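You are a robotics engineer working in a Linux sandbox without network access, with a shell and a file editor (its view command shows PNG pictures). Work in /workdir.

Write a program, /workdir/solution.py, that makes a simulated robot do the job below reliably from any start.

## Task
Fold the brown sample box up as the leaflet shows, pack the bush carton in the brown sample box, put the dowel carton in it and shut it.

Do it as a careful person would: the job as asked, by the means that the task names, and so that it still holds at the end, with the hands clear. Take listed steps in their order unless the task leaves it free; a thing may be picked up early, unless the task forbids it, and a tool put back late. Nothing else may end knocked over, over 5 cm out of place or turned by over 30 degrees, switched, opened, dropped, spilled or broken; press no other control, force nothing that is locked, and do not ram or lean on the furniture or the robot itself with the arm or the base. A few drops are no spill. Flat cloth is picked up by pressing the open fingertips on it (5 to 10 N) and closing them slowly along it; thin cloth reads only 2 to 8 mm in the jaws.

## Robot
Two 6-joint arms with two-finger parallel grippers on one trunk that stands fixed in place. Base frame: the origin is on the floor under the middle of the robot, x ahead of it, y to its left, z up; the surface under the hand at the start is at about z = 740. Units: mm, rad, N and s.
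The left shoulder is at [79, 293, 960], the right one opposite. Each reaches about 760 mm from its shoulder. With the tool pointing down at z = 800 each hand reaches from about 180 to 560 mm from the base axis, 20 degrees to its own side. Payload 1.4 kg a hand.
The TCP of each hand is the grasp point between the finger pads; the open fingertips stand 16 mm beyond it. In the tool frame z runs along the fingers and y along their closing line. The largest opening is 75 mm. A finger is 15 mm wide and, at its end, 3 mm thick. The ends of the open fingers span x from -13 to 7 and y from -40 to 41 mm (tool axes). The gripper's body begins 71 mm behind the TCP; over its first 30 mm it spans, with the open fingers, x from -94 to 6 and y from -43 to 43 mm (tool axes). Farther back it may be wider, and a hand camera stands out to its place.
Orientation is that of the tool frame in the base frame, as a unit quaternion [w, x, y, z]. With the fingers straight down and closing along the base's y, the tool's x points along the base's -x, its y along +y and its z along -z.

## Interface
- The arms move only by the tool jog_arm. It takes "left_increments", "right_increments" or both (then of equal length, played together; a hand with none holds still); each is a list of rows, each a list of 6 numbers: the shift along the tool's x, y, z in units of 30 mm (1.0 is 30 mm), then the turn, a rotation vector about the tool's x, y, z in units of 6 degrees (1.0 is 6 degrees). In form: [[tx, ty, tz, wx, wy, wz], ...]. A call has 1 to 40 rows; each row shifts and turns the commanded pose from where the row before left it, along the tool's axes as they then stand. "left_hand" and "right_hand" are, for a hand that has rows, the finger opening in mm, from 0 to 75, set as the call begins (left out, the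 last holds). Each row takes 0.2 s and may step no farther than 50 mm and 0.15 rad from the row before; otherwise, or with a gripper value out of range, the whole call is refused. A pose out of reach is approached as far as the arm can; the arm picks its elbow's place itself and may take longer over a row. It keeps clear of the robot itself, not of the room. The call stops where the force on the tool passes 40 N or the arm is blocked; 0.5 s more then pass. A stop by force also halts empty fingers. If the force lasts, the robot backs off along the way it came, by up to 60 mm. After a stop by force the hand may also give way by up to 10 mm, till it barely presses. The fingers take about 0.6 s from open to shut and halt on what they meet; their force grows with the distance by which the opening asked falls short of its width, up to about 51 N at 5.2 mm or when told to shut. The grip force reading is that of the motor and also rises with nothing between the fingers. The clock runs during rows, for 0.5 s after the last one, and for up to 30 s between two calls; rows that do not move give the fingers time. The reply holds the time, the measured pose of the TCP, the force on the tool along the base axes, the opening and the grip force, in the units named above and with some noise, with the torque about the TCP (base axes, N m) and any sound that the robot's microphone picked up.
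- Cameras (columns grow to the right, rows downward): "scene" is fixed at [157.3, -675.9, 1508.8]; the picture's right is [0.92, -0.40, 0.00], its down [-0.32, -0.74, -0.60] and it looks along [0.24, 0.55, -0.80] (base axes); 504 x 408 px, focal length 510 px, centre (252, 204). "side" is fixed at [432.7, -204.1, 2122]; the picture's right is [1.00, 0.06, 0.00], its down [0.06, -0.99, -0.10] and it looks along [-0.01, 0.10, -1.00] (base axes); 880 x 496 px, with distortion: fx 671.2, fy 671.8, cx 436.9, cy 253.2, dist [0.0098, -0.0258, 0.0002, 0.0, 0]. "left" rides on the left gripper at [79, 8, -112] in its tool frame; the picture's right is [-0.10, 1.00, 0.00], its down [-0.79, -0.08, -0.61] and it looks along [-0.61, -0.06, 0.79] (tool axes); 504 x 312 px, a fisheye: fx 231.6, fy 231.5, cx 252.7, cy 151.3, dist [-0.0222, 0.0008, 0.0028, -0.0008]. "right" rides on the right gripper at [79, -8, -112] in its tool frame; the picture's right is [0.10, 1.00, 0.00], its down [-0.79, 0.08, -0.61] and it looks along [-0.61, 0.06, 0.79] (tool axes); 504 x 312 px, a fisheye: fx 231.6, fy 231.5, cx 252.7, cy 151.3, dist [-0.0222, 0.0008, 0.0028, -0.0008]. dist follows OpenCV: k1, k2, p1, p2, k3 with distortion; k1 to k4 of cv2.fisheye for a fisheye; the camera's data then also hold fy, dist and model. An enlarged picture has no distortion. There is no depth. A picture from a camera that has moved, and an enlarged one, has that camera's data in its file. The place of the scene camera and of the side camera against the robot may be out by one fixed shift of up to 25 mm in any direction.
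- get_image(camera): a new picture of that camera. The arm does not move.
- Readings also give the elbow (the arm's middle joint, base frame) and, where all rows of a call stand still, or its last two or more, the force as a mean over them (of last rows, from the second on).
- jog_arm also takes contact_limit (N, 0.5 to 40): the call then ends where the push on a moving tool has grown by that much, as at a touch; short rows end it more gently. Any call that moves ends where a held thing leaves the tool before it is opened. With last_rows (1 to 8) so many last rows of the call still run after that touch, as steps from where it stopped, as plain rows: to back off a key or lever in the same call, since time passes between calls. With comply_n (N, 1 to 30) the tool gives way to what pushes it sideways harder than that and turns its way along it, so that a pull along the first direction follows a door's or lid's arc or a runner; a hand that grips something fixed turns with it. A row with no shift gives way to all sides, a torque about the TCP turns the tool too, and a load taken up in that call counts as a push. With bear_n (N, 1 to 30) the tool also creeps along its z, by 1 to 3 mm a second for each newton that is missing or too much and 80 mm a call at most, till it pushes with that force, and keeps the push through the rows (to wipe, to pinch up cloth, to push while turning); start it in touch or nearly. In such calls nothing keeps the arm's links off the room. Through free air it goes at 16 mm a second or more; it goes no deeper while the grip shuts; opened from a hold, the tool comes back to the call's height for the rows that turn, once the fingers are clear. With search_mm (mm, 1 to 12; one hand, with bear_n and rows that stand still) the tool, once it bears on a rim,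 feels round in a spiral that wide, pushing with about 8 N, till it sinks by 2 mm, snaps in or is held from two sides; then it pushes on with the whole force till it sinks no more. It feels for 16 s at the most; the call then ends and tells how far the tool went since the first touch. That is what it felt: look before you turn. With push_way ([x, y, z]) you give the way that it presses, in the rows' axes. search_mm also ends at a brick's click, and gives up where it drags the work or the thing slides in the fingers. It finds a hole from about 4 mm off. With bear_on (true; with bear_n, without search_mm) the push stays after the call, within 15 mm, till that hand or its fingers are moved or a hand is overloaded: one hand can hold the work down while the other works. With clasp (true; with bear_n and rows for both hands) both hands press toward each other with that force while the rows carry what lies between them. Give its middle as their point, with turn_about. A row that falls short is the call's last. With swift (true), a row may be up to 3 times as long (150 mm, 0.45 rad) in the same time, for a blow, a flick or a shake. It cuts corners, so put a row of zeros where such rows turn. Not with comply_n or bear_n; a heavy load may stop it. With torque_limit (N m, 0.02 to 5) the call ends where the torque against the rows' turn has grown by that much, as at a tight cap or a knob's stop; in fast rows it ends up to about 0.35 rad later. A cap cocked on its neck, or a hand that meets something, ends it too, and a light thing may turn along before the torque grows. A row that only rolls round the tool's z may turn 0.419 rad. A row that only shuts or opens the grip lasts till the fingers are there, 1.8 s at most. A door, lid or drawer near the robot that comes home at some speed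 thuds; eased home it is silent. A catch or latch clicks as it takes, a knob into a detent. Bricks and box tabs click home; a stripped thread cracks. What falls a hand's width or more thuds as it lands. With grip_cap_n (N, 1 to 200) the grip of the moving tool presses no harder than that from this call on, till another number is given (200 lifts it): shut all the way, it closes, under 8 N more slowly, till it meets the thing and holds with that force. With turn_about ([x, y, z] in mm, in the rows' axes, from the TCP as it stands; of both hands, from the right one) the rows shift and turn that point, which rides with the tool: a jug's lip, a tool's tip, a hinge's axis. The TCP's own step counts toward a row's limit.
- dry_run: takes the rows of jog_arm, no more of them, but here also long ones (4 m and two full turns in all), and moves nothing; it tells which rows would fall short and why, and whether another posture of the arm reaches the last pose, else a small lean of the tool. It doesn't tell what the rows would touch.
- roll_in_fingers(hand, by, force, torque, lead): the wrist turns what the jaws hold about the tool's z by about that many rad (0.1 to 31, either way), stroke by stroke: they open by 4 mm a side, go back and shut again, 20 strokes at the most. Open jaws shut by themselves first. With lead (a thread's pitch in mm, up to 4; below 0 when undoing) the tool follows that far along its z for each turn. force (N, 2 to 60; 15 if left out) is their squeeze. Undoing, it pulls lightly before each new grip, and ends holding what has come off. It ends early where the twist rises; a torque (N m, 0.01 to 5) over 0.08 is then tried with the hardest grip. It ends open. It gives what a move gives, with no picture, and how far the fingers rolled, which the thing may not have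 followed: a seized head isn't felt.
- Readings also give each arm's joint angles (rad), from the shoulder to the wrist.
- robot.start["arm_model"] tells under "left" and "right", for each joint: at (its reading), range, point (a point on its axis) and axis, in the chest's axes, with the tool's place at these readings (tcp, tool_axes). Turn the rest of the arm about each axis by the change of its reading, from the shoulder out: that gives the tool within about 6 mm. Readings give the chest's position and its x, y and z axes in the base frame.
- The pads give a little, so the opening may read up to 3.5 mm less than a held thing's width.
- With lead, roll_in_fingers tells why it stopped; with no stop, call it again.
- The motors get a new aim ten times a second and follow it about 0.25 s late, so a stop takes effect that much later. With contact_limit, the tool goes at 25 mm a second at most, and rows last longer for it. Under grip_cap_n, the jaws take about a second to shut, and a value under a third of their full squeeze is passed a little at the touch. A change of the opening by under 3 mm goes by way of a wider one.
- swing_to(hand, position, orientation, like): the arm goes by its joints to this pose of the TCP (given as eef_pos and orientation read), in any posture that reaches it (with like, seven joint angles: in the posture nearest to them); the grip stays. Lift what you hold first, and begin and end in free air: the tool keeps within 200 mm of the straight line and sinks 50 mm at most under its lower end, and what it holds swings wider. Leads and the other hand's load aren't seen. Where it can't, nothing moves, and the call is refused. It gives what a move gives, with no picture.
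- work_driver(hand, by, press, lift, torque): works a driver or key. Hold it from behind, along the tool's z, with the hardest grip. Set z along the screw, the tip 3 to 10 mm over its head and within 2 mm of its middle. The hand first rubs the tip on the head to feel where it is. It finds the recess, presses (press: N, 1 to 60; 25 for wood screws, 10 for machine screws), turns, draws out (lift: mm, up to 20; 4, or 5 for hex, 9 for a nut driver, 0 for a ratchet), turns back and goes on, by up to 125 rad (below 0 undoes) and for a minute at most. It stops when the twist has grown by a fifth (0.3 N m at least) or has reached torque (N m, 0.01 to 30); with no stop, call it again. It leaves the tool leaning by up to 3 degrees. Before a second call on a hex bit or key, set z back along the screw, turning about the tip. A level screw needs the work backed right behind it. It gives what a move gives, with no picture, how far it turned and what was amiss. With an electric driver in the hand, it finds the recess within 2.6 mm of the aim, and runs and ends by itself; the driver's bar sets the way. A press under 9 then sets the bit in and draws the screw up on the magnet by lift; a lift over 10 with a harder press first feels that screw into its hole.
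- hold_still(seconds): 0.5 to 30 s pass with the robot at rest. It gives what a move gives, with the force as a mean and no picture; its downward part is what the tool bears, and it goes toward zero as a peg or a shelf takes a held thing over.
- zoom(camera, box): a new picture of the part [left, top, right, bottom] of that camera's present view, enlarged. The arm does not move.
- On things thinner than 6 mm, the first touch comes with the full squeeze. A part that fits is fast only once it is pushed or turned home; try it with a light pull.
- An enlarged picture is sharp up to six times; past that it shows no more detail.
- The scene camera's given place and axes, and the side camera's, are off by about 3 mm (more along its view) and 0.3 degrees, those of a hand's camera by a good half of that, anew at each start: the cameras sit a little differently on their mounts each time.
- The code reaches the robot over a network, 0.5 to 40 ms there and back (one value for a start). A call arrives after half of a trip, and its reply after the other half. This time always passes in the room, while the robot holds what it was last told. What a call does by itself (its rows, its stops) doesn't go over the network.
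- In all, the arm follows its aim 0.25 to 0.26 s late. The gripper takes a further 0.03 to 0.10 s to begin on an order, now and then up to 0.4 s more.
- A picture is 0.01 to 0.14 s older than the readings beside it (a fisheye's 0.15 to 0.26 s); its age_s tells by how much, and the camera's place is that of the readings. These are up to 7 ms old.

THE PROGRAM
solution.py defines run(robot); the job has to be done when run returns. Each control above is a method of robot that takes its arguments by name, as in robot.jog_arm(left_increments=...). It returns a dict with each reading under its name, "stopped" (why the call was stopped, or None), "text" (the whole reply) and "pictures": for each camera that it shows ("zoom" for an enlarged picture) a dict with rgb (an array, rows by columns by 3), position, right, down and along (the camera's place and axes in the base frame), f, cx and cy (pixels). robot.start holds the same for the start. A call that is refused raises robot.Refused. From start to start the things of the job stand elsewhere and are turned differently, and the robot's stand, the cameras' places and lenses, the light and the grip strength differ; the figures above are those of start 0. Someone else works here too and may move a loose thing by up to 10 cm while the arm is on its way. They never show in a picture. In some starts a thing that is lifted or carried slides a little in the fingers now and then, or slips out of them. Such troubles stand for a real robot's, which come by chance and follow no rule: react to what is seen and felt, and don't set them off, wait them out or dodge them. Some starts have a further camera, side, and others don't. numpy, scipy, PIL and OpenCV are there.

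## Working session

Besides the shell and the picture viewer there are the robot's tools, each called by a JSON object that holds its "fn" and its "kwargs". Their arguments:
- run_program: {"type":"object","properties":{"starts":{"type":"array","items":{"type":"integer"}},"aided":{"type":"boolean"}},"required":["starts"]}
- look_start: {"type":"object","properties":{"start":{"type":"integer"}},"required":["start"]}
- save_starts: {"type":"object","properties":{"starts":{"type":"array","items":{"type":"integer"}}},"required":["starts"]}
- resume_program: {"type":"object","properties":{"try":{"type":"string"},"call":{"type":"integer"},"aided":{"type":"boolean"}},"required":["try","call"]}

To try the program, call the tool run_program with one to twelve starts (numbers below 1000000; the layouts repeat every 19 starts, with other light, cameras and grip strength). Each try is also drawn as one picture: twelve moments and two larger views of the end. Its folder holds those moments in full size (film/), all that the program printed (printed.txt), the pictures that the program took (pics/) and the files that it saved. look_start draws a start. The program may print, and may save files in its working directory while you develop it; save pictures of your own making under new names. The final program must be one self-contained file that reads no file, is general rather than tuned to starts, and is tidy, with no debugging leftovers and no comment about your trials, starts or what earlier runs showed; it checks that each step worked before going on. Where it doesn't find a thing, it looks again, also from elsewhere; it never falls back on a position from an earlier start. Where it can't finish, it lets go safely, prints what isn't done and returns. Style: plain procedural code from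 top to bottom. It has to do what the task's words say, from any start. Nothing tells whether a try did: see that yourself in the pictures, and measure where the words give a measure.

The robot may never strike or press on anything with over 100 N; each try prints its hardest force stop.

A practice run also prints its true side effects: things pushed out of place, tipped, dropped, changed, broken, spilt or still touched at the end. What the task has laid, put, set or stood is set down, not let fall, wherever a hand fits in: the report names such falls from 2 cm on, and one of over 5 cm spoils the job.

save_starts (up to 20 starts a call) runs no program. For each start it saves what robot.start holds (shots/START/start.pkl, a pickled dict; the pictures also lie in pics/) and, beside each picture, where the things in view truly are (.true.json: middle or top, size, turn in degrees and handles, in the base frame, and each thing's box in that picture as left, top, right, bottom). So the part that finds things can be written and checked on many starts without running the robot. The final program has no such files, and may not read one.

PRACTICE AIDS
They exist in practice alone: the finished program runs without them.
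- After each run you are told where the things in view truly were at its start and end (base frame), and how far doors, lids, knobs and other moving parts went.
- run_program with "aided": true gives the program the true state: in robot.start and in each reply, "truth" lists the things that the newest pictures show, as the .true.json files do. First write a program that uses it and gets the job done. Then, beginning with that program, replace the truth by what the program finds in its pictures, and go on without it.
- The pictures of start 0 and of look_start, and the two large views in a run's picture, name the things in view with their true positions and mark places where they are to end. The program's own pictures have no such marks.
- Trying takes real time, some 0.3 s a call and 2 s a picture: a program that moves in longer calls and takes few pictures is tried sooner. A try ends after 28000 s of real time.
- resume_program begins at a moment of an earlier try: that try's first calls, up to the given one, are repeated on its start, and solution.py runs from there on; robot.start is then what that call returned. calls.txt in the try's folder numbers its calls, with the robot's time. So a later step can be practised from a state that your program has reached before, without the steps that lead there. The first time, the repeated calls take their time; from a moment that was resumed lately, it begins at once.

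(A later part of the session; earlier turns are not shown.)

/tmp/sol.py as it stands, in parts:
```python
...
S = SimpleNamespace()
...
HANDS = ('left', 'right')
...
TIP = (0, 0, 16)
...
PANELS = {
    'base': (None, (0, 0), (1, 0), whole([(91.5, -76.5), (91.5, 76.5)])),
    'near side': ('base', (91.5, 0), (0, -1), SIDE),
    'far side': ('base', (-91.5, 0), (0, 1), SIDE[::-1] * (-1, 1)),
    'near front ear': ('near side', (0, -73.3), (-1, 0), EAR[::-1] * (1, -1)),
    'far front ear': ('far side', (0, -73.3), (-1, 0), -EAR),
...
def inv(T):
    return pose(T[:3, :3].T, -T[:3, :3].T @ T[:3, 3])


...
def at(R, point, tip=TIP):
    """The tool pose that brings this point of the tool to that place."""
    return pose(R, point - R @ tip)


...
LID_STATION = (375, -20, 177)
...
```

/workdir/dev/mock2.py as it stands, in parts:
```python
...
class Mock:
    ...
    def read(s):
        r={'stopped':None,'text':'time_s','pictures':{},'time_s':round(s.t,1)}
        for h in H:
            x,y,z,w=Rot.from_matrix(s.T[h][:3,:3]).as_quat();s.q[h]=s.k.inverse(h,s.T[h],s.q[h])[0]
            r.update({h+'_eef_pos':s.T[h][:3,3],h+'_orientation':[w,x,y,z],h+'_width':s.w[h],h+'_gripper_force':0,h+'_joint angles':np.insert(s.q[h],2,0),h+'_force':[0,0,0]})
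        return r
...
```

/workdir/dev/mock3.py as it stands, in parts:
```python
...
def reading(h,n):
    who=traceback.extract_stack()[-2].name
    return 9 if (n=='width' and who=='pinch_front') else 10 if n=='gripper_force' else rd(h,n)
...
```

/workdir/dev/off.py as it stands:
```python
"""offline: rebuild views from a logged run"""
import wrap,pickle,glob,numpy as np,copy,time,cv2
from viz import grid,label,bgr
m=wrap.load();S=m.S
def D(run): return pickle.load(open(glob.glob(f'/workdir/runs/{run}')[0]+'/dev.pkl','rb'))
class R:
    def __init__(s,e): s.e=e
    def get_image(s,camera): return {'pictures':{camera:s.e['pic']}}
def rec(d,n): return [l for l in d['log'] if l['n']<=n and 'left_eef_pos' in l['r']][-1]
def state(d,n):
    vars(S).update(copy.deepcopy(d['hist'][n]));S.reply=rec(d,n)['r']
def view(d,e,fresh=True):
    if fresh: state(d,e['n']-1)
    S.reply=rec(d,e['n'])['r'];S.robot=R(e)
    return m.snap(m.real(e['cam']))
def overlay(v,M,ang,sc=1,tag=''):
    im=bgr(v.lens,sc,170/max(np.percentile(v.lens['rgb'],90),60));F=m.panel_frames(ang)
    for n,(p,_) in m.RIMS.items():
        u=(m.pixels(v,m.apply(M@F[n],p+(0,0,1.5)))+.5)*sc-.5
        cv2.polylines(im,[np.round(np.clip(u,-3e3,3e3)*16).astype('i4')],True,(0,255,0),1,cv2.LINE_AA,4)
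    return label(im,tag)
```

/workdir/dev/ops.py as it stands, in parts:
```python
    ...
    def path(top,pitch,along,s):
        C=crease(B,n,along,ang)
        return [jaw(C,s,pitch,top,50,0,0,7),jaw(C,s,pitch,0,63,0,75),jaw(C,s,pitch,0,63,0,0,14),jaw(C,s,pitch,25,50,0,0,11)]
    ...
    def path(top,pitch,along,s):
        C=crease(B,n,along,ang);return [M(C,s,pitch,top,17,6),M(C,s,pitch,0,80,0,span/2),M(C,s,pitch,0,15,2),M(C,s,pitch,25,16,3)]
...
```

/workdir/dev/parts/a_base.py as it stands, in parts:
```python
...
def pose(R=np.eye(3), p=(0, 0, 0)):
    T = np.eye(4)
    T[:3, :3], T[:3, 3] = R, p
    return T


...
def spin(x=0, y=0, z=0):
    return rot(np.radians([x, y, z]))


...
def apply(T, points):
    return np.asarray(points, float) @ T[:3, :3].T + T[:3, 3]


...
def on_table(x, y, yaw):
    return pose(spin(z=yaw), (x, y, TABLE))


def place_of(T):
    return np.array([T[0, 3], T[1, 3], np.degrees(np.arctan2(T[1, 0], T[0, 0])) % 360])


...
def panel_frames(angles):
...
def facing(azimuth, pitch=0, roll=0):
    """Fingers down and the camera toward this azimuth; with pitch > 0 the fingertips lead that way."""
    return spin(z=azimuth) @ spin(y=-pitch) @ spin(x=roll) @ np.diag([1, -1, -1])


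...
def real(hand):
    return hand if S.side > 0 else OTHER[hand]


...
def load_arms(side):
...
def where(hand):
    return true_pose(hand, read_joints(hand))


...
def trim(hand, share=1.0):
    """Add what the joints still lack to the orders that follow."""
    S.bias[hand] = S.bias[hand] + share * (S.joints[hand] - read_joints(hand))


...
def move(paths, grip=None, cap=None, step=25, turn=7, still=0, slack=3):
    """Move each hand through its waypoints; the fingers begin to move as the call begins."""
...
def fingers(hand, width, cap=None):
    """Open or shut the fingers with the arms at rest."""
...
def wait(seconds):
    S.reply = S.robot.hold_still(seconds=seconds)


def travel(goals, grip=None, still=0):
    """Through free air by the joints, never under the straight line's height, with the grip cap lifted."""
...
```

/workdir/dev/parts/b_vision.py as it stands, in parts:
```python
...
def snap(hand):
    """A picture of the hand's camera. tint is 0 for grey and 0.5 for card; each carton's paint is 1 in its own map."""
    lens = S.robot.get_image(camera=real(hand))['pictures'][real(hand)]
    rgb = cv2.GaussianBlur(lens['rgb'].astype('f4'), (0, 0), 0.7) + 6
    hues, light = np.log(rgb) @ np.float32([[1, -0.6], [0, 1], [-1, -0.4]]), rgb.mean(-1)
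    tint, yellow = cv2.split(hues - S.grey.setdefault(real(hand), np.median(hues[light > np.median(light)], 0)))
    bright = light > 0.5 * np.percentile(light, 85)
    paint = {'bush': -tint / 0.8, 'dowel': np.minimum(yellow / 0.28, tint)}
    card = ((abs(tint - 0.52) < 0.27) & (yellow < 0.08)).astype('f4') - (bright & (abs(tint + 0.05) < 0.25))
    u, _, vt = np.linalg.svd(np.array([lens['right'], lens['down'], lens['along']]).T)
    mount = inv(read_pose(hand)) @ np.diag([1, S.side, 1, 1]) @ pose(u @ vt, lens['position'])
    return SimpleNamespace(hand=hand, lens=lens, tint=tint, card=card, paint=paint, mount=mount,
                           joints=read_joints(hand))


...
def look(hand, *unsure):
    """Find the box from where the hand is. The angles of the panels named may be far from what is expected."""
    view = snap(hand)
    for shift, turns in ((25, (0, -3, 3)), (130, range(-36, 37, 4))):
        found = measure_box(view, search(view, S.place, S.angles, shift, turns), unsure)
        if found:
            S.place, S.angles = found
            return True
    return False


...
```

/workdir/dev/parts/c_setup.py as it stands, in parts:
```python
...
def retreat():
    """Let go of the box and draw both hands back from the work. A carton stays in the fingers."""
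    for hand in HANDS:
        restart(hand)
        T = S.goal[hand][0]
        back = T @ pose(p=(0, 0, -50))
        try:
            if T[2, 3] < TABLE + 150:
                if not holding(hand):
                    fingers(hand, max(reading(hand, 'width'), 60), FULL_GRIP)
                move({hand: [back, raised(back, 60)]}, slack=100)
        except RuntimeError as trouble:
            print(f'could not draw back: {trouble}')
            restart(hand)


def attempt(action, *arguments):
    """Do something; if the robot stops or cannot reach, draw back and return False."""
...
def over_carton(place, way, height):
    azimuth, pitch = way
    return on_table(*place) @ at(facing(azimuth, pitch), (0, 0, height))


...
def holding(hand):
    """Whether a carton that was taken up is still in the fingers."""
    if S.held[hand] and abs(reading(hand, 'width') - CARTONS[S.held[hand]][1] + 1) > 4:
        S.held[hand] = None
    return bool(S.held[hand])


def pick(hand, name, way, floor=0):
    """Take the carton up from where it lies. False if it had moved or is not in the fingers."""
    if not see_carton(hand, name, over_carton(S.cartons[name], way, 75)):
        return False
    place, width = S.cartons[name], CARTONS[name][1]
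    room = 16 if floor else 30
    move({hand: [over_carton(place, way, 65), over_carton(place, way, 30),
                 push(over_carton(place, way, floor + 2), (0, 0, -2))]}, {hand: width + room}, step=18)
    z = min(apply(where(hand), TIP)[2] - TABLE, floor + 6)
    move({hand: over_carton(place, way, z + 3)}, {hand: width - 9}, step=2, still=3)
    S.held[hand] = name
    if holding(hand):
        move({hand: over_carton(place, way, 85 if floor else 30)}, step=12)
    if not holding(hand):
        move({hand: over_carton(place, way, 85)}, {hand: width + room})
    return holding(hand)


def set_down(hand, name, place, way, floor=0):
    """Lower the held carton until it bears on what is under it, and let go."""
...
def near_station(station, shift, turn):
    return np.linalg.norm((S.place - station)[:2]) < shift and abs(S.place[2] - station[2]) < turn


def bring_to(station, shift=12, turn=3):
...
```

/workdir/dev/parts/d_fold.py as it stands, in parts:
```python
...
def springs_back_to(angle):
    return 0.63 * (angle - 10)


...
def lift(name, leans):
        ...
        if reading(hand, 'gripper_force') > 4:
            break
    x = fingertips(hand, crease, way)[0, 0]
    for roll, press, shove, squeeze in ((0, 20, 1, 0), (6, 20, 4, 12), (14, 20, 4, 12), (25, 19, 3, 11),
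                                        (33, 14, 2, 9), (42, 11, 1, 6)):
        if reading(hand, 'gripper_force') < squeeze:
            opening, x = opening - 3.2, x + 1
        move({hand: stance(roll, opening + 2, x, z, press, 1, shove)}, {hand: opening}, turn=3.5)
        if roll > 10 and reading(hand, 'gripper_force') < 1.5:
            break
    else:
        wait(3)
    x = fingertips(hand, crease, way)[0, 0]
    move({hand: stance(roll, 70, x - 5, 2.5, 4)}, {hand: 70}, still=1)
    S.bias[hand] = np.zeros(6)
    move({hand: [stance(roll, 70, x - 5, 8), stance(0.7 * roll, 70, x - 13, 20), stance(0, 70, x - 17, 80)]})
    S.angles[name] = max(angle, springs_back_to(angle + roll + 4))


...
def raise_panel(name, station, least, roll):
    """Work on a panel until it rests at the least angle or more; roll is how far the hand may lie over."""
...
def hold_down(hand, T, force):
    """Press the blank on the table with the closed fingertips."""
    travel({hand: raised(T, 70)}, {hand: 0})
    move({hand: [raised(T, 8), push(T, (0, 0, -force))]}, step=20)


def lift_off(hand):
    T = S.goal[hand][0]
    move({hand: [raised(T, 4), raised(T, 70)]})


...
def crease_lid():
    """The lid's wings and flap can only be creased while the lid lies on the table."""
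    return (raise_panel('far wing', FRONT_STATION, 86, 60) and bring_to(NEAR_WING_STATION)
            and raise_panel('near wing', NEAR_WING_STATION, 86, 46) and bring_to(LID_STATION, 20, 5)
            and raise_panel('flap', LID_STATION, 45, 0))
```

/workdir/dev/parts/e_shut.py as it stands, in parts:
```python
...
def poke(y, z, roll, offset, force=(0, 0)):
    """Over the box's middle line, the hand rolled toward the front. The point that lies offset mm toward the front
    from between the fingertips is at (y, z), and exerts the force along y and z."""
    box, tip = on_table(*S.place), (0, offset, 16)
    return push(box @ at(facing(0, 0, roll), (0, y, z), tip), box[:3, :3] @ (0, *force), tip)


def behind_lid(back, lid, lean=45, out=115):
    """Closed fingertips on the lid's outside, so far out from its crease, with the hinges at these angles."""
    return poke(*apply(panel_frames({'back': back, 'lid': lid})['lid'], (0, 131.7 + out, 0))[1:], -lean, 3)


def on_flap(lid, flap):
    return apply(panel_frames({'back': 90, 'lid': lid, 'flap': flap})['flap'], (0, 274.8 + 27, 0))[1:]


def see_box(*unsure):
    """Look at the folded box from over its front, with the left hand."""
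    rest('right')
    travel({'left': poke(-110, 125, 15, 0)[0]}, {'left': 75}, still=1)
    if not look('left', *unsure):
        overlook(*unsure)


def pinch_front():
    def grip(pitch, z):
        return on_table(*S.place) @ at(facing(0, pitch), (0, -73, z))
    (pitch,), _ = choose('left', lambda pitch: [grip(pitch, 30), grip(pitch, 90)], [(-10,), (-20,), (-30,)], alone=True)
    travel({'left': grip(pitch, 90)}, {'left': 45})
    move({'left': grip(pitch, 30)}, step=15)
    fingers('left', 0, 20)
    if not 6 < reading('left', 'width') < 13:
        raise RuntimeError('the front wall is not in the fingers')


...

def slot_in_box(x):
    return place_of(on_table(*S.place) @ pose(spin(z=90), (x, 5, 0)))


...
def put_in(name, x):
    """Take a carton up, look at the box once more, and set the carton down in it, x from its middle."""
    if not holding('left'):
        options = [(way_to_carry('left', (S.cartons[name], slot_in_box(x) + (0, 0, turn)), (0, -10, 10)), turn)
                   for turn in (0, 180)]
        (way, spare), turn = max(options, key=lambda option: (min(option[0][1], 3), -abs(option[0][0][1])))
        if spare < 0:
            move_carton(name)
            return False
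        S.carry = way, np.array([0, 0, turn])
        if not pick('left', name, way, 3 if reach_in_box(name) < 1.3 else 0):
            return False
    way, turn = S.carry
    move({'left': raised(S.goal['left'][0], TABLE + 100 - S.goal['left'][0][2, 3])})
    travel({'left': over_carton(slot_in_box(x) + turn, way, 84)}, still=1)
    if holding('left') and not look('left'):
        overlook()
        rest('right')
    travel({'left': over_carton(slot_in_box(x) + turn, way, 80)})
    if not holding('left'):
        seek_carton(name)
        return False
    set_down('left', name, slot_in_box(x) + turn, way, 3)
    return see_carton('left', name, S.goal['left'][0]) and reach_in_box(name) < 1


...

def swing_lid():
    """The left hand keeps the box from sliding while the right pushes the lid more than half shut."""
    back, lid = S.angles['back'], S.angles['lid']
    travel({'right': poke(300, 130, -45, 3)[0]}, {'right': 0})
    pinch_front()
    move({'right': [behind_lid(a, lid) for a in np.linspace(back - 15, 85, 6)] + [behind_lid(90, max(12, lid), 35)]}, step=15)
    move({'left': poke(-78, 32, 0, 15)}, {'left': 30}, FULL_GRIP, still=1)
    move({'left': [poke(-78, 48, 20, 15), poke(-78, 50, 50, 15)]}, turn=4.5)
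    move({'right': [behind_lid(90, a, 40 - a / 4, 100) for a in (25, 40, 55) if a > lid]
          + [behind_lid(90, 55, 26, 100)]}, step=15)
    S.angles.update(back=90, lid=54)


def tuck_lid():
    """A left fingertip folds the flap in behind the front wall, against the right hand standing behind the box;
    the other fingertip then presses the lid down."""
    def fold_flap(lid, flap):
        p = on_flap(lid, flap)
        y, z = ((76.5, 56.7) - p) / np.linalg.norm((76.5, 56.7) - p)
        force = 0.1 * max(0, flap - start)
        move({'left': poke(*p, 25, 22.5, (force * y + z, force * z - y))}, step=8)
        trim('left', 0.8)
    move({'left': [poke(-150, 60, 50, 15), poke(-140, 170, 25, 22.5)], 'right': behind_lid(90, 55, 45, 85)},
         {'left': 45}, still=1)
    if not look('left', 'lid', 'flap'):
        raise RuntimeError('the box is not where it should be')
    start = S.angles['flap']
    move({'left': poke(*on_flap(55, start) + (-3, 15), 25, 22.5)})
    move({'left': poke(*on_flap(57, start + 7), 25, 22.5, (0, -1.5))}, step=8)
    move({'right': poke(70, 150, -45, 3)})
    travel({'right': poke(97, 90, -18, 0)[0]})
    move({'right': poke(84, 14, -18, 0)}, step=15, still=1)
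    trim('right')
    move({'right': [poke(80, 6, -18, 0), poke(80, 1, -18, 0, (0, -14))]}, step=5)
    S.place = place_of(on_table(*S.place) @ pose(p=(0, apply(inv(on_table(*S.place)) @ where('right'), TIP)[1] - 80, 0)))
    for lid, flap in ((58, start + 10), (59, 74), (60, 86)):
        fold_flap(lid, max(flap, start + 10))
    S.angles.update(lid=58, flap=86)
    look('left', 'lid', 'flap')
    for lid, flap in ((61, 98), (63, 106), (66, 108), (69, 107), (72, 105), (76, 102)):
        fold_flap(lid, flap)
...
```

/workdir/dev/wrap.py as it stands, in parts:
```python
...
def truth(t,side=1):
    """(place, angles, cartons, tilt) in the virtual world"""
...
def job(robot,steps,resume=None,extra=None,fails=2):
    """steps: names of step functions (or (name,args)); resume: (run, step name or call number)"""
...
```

View /workdir/dev/v/a.png

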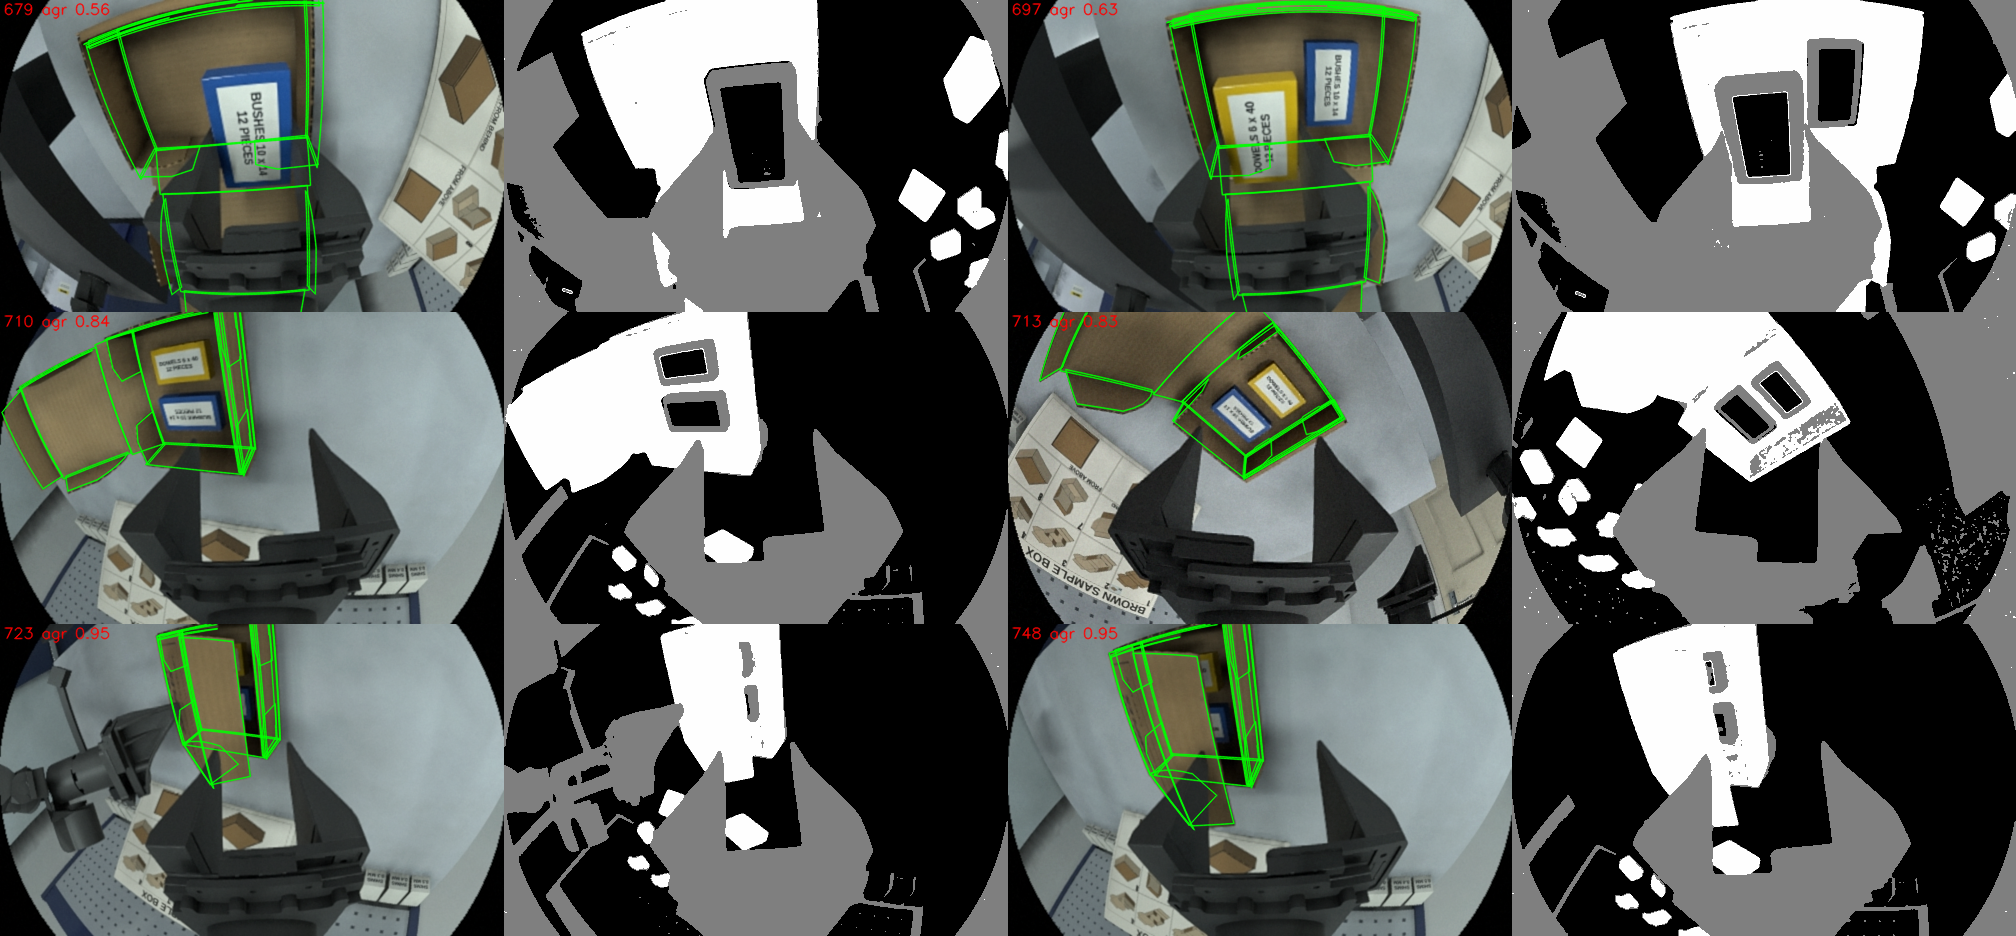

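```bash
cd /workdir/dev; python3 - <<'E'
import re
p='parts/b_vision.py';s=open(p).read()
s=s.replace("""    u, _, vt = np.linalg.svd(np.array([lens['right']""","""    for image in paint.values():
        for contour in cv2.findContours(np.uint8(image > 0.6), cv2.RETR_EXTERNAL, cv2.CHAIN_APPROX_SIMPLE)[0]:
            hull = cv2.convexHull(contour)
            if 200 < cv2.contourArea(hull) < 20000:
                cv2.polylines(cv2.fillConvexPoly(card, hull, 0), [hull], True, 0, 5)
    u, _, vt = np.linalg.svd(np.array([lens['right']""")
s=s.replace("""    \"\"\"A picture of the hand's camera. tint is 0 for grey and 0.5 for card; each carton's paint is 1 in its own map.\"\"\"""",
"""    \"\"\"A picture of the hand's camera. tint is 0 for grey and 0.5 for card; each carton's paint is 1 in its own map.
    card is 1 on card, -1 on the table, and 0 on what may hide the box: dark things and the cartons.\"\"\"""")
s=s.replace("""            S.place, S.angles = found
""","""            S.place = found[0]
            S.angles.update({name: found[1][name] for name in unsure})
""")
open(p,'w').write(s)

p='parts/d_fold.py';s=open(p).read()
s=s.replace("""        if roll > 10 and reading(hand, 'gripper_force') < 1.5:
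            break
    else:
        wait(3)
""","""        reached = roll + np.degrees(np.arccos(min(1, (reading(hand, 'width') + 2) / width))) - 6
        if reached > 78 or roll > 10 and reading(hand, 'gripper_force') < 1.5:
            break
    if reading(hand, 'gripper_force') > 1.5 or reached > 78:
        wait(3)
""")
s=s.replace("S.angles[name] = max(angle, springs_back_to(angle + roll + 4))","S.angles[name] = max(angle, springs_back_to(reached))")
s=s.replace("raise_panel('flap', LID_STATION, 45, 0)","raise_panel('flap', LID_STATION, 38, 0)")
open(p,'w').write(s)

p='parts/e_shut.py';s=open(p).read()
a=s.index('def on_flap');b=s.index('def see_box')
s=s[:a]+'''def on_flap(back, lid, flap):
    """(y, z) of the spot on the flap's outside on which a fingertip pushes."""
    return apply(panel_frames({'back': back, 'lid': lid, 'flap': flap})['flap'], (0, 274.8 + 27, 0))[1:]


'''+s[b:]
s=s.replace("""    fingers('left', 0, 20)
    if not 6 < reading('left', 'width') < 13:
        raise""","""    fingers('left', 7.5)
    if not 7.7 < reading('left', 'width') < 13:
        raise""")
a=s.index('def swing_lid')
s=s[:a]+'''def swing_lid():
    """The left hand keeps the box from sliding while the right pushes the lid more than half shut, and holds it."""
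    back, lid = S.angles['back'], S.angles['lid']
    travel({'right': poke(300, 130, -45, 3)[0]}, {'right': 0})
    pinch_front()
    move({'right': [behind_lid(a, lid) for a in np.linspace(back - 15, 85, 6)] + [behind_lid(90, max(12, lid), 35)]}, step=15)
    move({'left': poke(-78, 32, 0, 15)}, {'left': 30}, still=1)
    move({'left': [poke(-78, 48, 20, 15), poke(-78, 50, 50, 15)]}, turn=4.5)
    move({'right': [behind_lid(90, a, 40 - a / 4, 100) for a in (25, 40, 55) if a > lid]
          + [behind_lid(90, 55, 26, 100)]}, step=15)
    move({'left': [poke(-150, 60, 50, 15), poke(-140, 170, 25, 22.5)], 'right': behind_lid(90, 55, 45, 85)}, {'left': 45})
    S.angles.update(back=90, lid=54)


def stand_behind():
    """Anchor the right fingertips on the table behind the back wall. The box will come to rest against them."""
    travel({'right': poke(70, 150, -45, 3)[0]}, {'right': 0})
    travel({'right': poke(99, 90, -18, 0)[0]})
    move({'right': poke(86, 14, -18, 0)}, step=15, still=1)
    trim('right')
    move({'right': [poke(82, 6, -18, 0), poke(82, 1, -18, 0, (0, -14))]}, step=5)
    box = on_table(*S.place)
    S.place = place_of(box @ pose(p=(0, apply(inv(box) @ where('right'), TIP)[1] - 82, 0)))


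def fold_flap_in(start):
    """Push the flap toward the lid's crease till it points behind the front wall, and lower it there.
    It is folded no farther than it must be, since only its spring will keep the lid shut."""
    def fold(lid, flap):
        p = on_flap(85, lid, flap)
        y, z = ((81.3, 56.5) - p) / np.linalg.norm((81.3, 56.5) - p)
        force = 0.1 * max(0, flap - start)
        move({'left': poke(*p, 25, 22.5, (force * y + z, force * z - y))}, step=8)
        trim('left', 0.8)
    for lid, flap in ((62, start + 10), (63, 74), (64, 86), (67, 97)):
        fold(lid, flap)
    for more in (0, 8, 16):
        for lid, flap in ((72, 104), (76, 106), (80, 102)):
            fold(lid, flap + more)
        if apply(inv(on_table(*S.place)) @ where('left'), (0, 22.5, 16))[2] < 71:
            return
        S.bias['left'] = np.zeros(6)
    raise RuntimeError('the flap does not go in')


def tuck_lid():
    """One left fingertip folds the flap in behind the front wall; the other then presses the lid down."""
    if S.angles['back'] < 75 or S.angles['lid'] < 45:
        swing_lid()
    travel({'left': poke(-140, 170, 25, 22.5)[0]}, {'left': 45}, still=1)
    if not look('left', 'lid', 'flap'):
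        raise RuntimeError('the box is not where it should be')
    back, lid, flap = S.angles['back'], S.angles['lid'], np.clip(S.angles['flap'], 30, 62)
    move({'left': poke(*on_flap(back, lid, flap) + (-3, 15), 25, 22.5)})
    move({'left': poke(*on_flap(back, lid + 3, flap + 7), 25, 22.5, (0, -1.5))}, step=8)
    stand_behind()
    fold_flap_in(flap)
    move({'left': [poke(y, z, roll, -22.5, force) for y, z, roll, force in
                   ((-26, 81, 20, (2, -3)), (-30, 75, 12, (1, -4)), (-34, 68, 5, (0, -5)))]}, step=6, turn=3.5)
    S.bias['left'] = np.zeros(6)
    move({'left': [poke(-38, 62, 0, -22.5, (0, -6)), poke(-40, 58, -5, -22.5, (0, -10))]}, step=6, turn=3.5)
    wait(10)
    lift_off('right')
    S.bias['right'] = np.zeros(6)
    move({'left': [poke(-40, 59, -5, -22.5, (0, -2)), poke(-40, 66, -5, -22.5)]}, step=3)
    move({'left': poke(-40, 130, -5, -22.5)}, step=15)
    S.angles.update(back=90, lid=90, flap=90)


def press_home():
    """Press the lid's front edge down, and then the rolled front wall, which the pinches have loosened."""
    for y, z, force in ((-54, 54, 8), (-73, 57, 20)):
        hold_down('left', on_table(*S.place) @ at(facing(-90), (0, y, z)), force)
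        wait(4)
        lift_off('left')
    S.angles.update(back=90, lid=90)


def shut_box():
    pressed = False
    for _ in range(9):
        if not attempt(see_box, 'lid', 'back', 'lid'):
            continue
        tucked = S.angles['back'] > 80 and S.angles['lid'] > 76
        if tucked and pressed and S.angles['lid'] > 85:
            return True
        if tucked:
            pressed = attempt(press_home)
        elif near_station(LID_STATION, 45, 10):
            attempt(tuck_lid)
        else:
            bring_to(LID_STATION)
    return False
'''
open(p,'w').write(s)
E
python3 - <<'E'
import sys;sys.path.insert(0,'/workdir/dev')
from off import *
for run in ('066_start6',):
  d=D(run)
  for e in d['pics']:
    if 'look' not in e['stack']: continue
    if e['n']<640: continue
    v=view(d,e);p,a,c,_=wrap.truth(rec(d,e['n'])['r']['truth'])
    S.angles.update({'top':80,'near wing':90,'near back ear':88})
    u=('lid','back','lid') if 'shut_box' in e['stack'] and 'see_box' in e['stack'] else ('lid','flap') if 'tuck_lid' in e['stack'] else ()
    t=time.time();ok=m.look(m.real(e['cam']),*u)
    print(e['n'],e['cam'],ok,(S.place-p).round(1),{k:(round(S.angles[k]),a.get(k)) for k in u},round(time.time()-t,1))
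E
python3 mock3.py 6 shut_box '(375,-20,177)' "{'near side':89,'far side':89,'front':90,'top':80,'inner':100,'back':38,'flap':45,'near wing':88,'far wing':88}" 2>&1 | tail -20
```

```text
653 right True [-1.5  0.2  0.1] {} 0.3
656 left True [-0.7  0.  -0.1] {} 0.2
671 left True [ 0.2  0.1 -0.3] {} 0.3
679 left True [-6.2  9.5  0. ] {} 0.3
682 right True [-0.8  3.2  0.1] {} 0.2
697 left True [ 0.3 -0.5 -0.4] {} 0.3
700 right True [0.1 2.9 0.2] {} 0.2
710 left True [ 1.2  0.9 -0.1] {'lid': (4, 0.2), 'back': (35, None)} 0.4
713 right True [0.3 4.  0.1] {'lid': (1, 0.2), 'back': (36, 38.1)} 0.4
723 left True [-3.4 -0.1 -0.5] {'lid': (52, 54.4), 'flap': (53, 53.2)} 0.3
733 left True [-2.2  4.4  0.4] {'lid': (60, 63.4), 'flap': (43, 90.2)} 0.3
748 left True [-1.8  1.  -0.3] {'lid': (61, 62.9), 'back': (85, 83.6)} 0.3
6 shut_box True t 93 calls 44 [374. -46. 177.]
```

```bash
cd /workdir/dev; cat > parts/z_run.py <<'E'
# ---------------------------------------------------------------- the job

STEPS = ((find_blank, 'find the flat box'),
         (park_cartons, 'move the cartons out of the way'),
         (lay_out_blank, 'lay the flat box out'),
         (fold_sides, 'raise the sides'),
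         (fold_ears, 'fold the ears in'),
         (fold_front, 'roll the front wall over and lock it'),
         (crease_lid, 'crease the wings and the flap'),
         (raise_back, 'raise the back wall'),
         (pack_bush, 'pack the bush carton'),
         (pack_dowel, 'pack the dowel carton'),
         (shut_box, 'shut the lid'))


def begin(robot):
    S.robot, S.reply, S.start = robot, robot.start, {key: robot.start[key] for key in ('arm_model', 'chest position')}
    S.grey, S.angles, S.held = {}, dict.fromkeys(PANELS, 0), dict.fromkeys(HANDS)
    load_arms(1)


def put_back(hand):
    """Set a carton that is still in the fingers down where it was taken from."""
    name, way, floor = S.held[hand], *S.taken
    travel({hand: over_carton(S.cartons[name], way, 85)})
    set_down(hand, name, S.cartons[name], way, floor)


def run(robot):
    begin(robot)
    for number, (step, _) in enumerate(STEPS):
        if not attempt(step):
            print('Not done:', '; '.join(words for _, words in STEPS[number:]))
            break
    else:
        print('The box is folded, packed and shut.')
    for hand in HANDS:
        if holding(hand):
            attempt(put_back, hand)
        attempt(rest, hand)
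E
python3 - <<'E'
p='parts/c_setup.py';s=open(p).read()
s=s.replace("""    except RuntimeError as trouble:
        print(f'{action.__name__}: {trouble}')""","""    except (RuntimeError, ValueError, S.robot.Refused) as trouble:
        print(f'{action.__name__}: {trouble}')""")
s=s.replace("""    S.held[hand] = name
""","""    S.held[hand], S.taken = name, (way, floor)
""")
open(p,'w').write(s)
p='parts/e_shut.py';s=open(p).read()
s=s.replace("""def slot_in_box(x):
    return place_of(on_table(*S.place) @ pose(spin(z=90), (x, 5, 0)))""","""def slot_in_box(x, y=5):
    return place_of(on_table(*S.place) @ pose(spin(z=90), (x, y, 0)))""")
s=s.replace("""    travel({'left': over_carton(slot_in_box(x) + turn, way, 84)}, still=1)""","""    travel({'left': over_carton(slot_in_box(x, -45) + turn, way, 100)}, still=1)""")
open(p,'w').write(s)
E
cat > /workdir/solution.py <<'E'
import sys; sys.path.insert(0,'/workdir/dev')
import wrap
def run(robot):
    wrap.job(robot,['find_blank','park_cartons','lay_out_blank','fold_sides','fold_ears','fold_front','crease_lid','raise_back','pack_bush','pack_dowel','shut_box'],fails=6)
E
python3 mock3.py 6 pack_bush,pack_dowel,shut_box '(375,-20,177)' "{'near side':89,'far side':89,'front':90,'top':80,'inner':100,'back':38,'flap':45,'near wing':88,'far wing':88}" 2>&1 | tail -20; grep -n Refused mock2.py | head -3
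```

```text
6 pack_bush True t 18 calls 14 [375. -20. 177.]
6 pack_dowel True t 37 calls 27 [375. -20. 177.]
6 shut_box True t 130 calls 70 [374. -46. 177.]
7:    Refused=KeyError;mock=1
```

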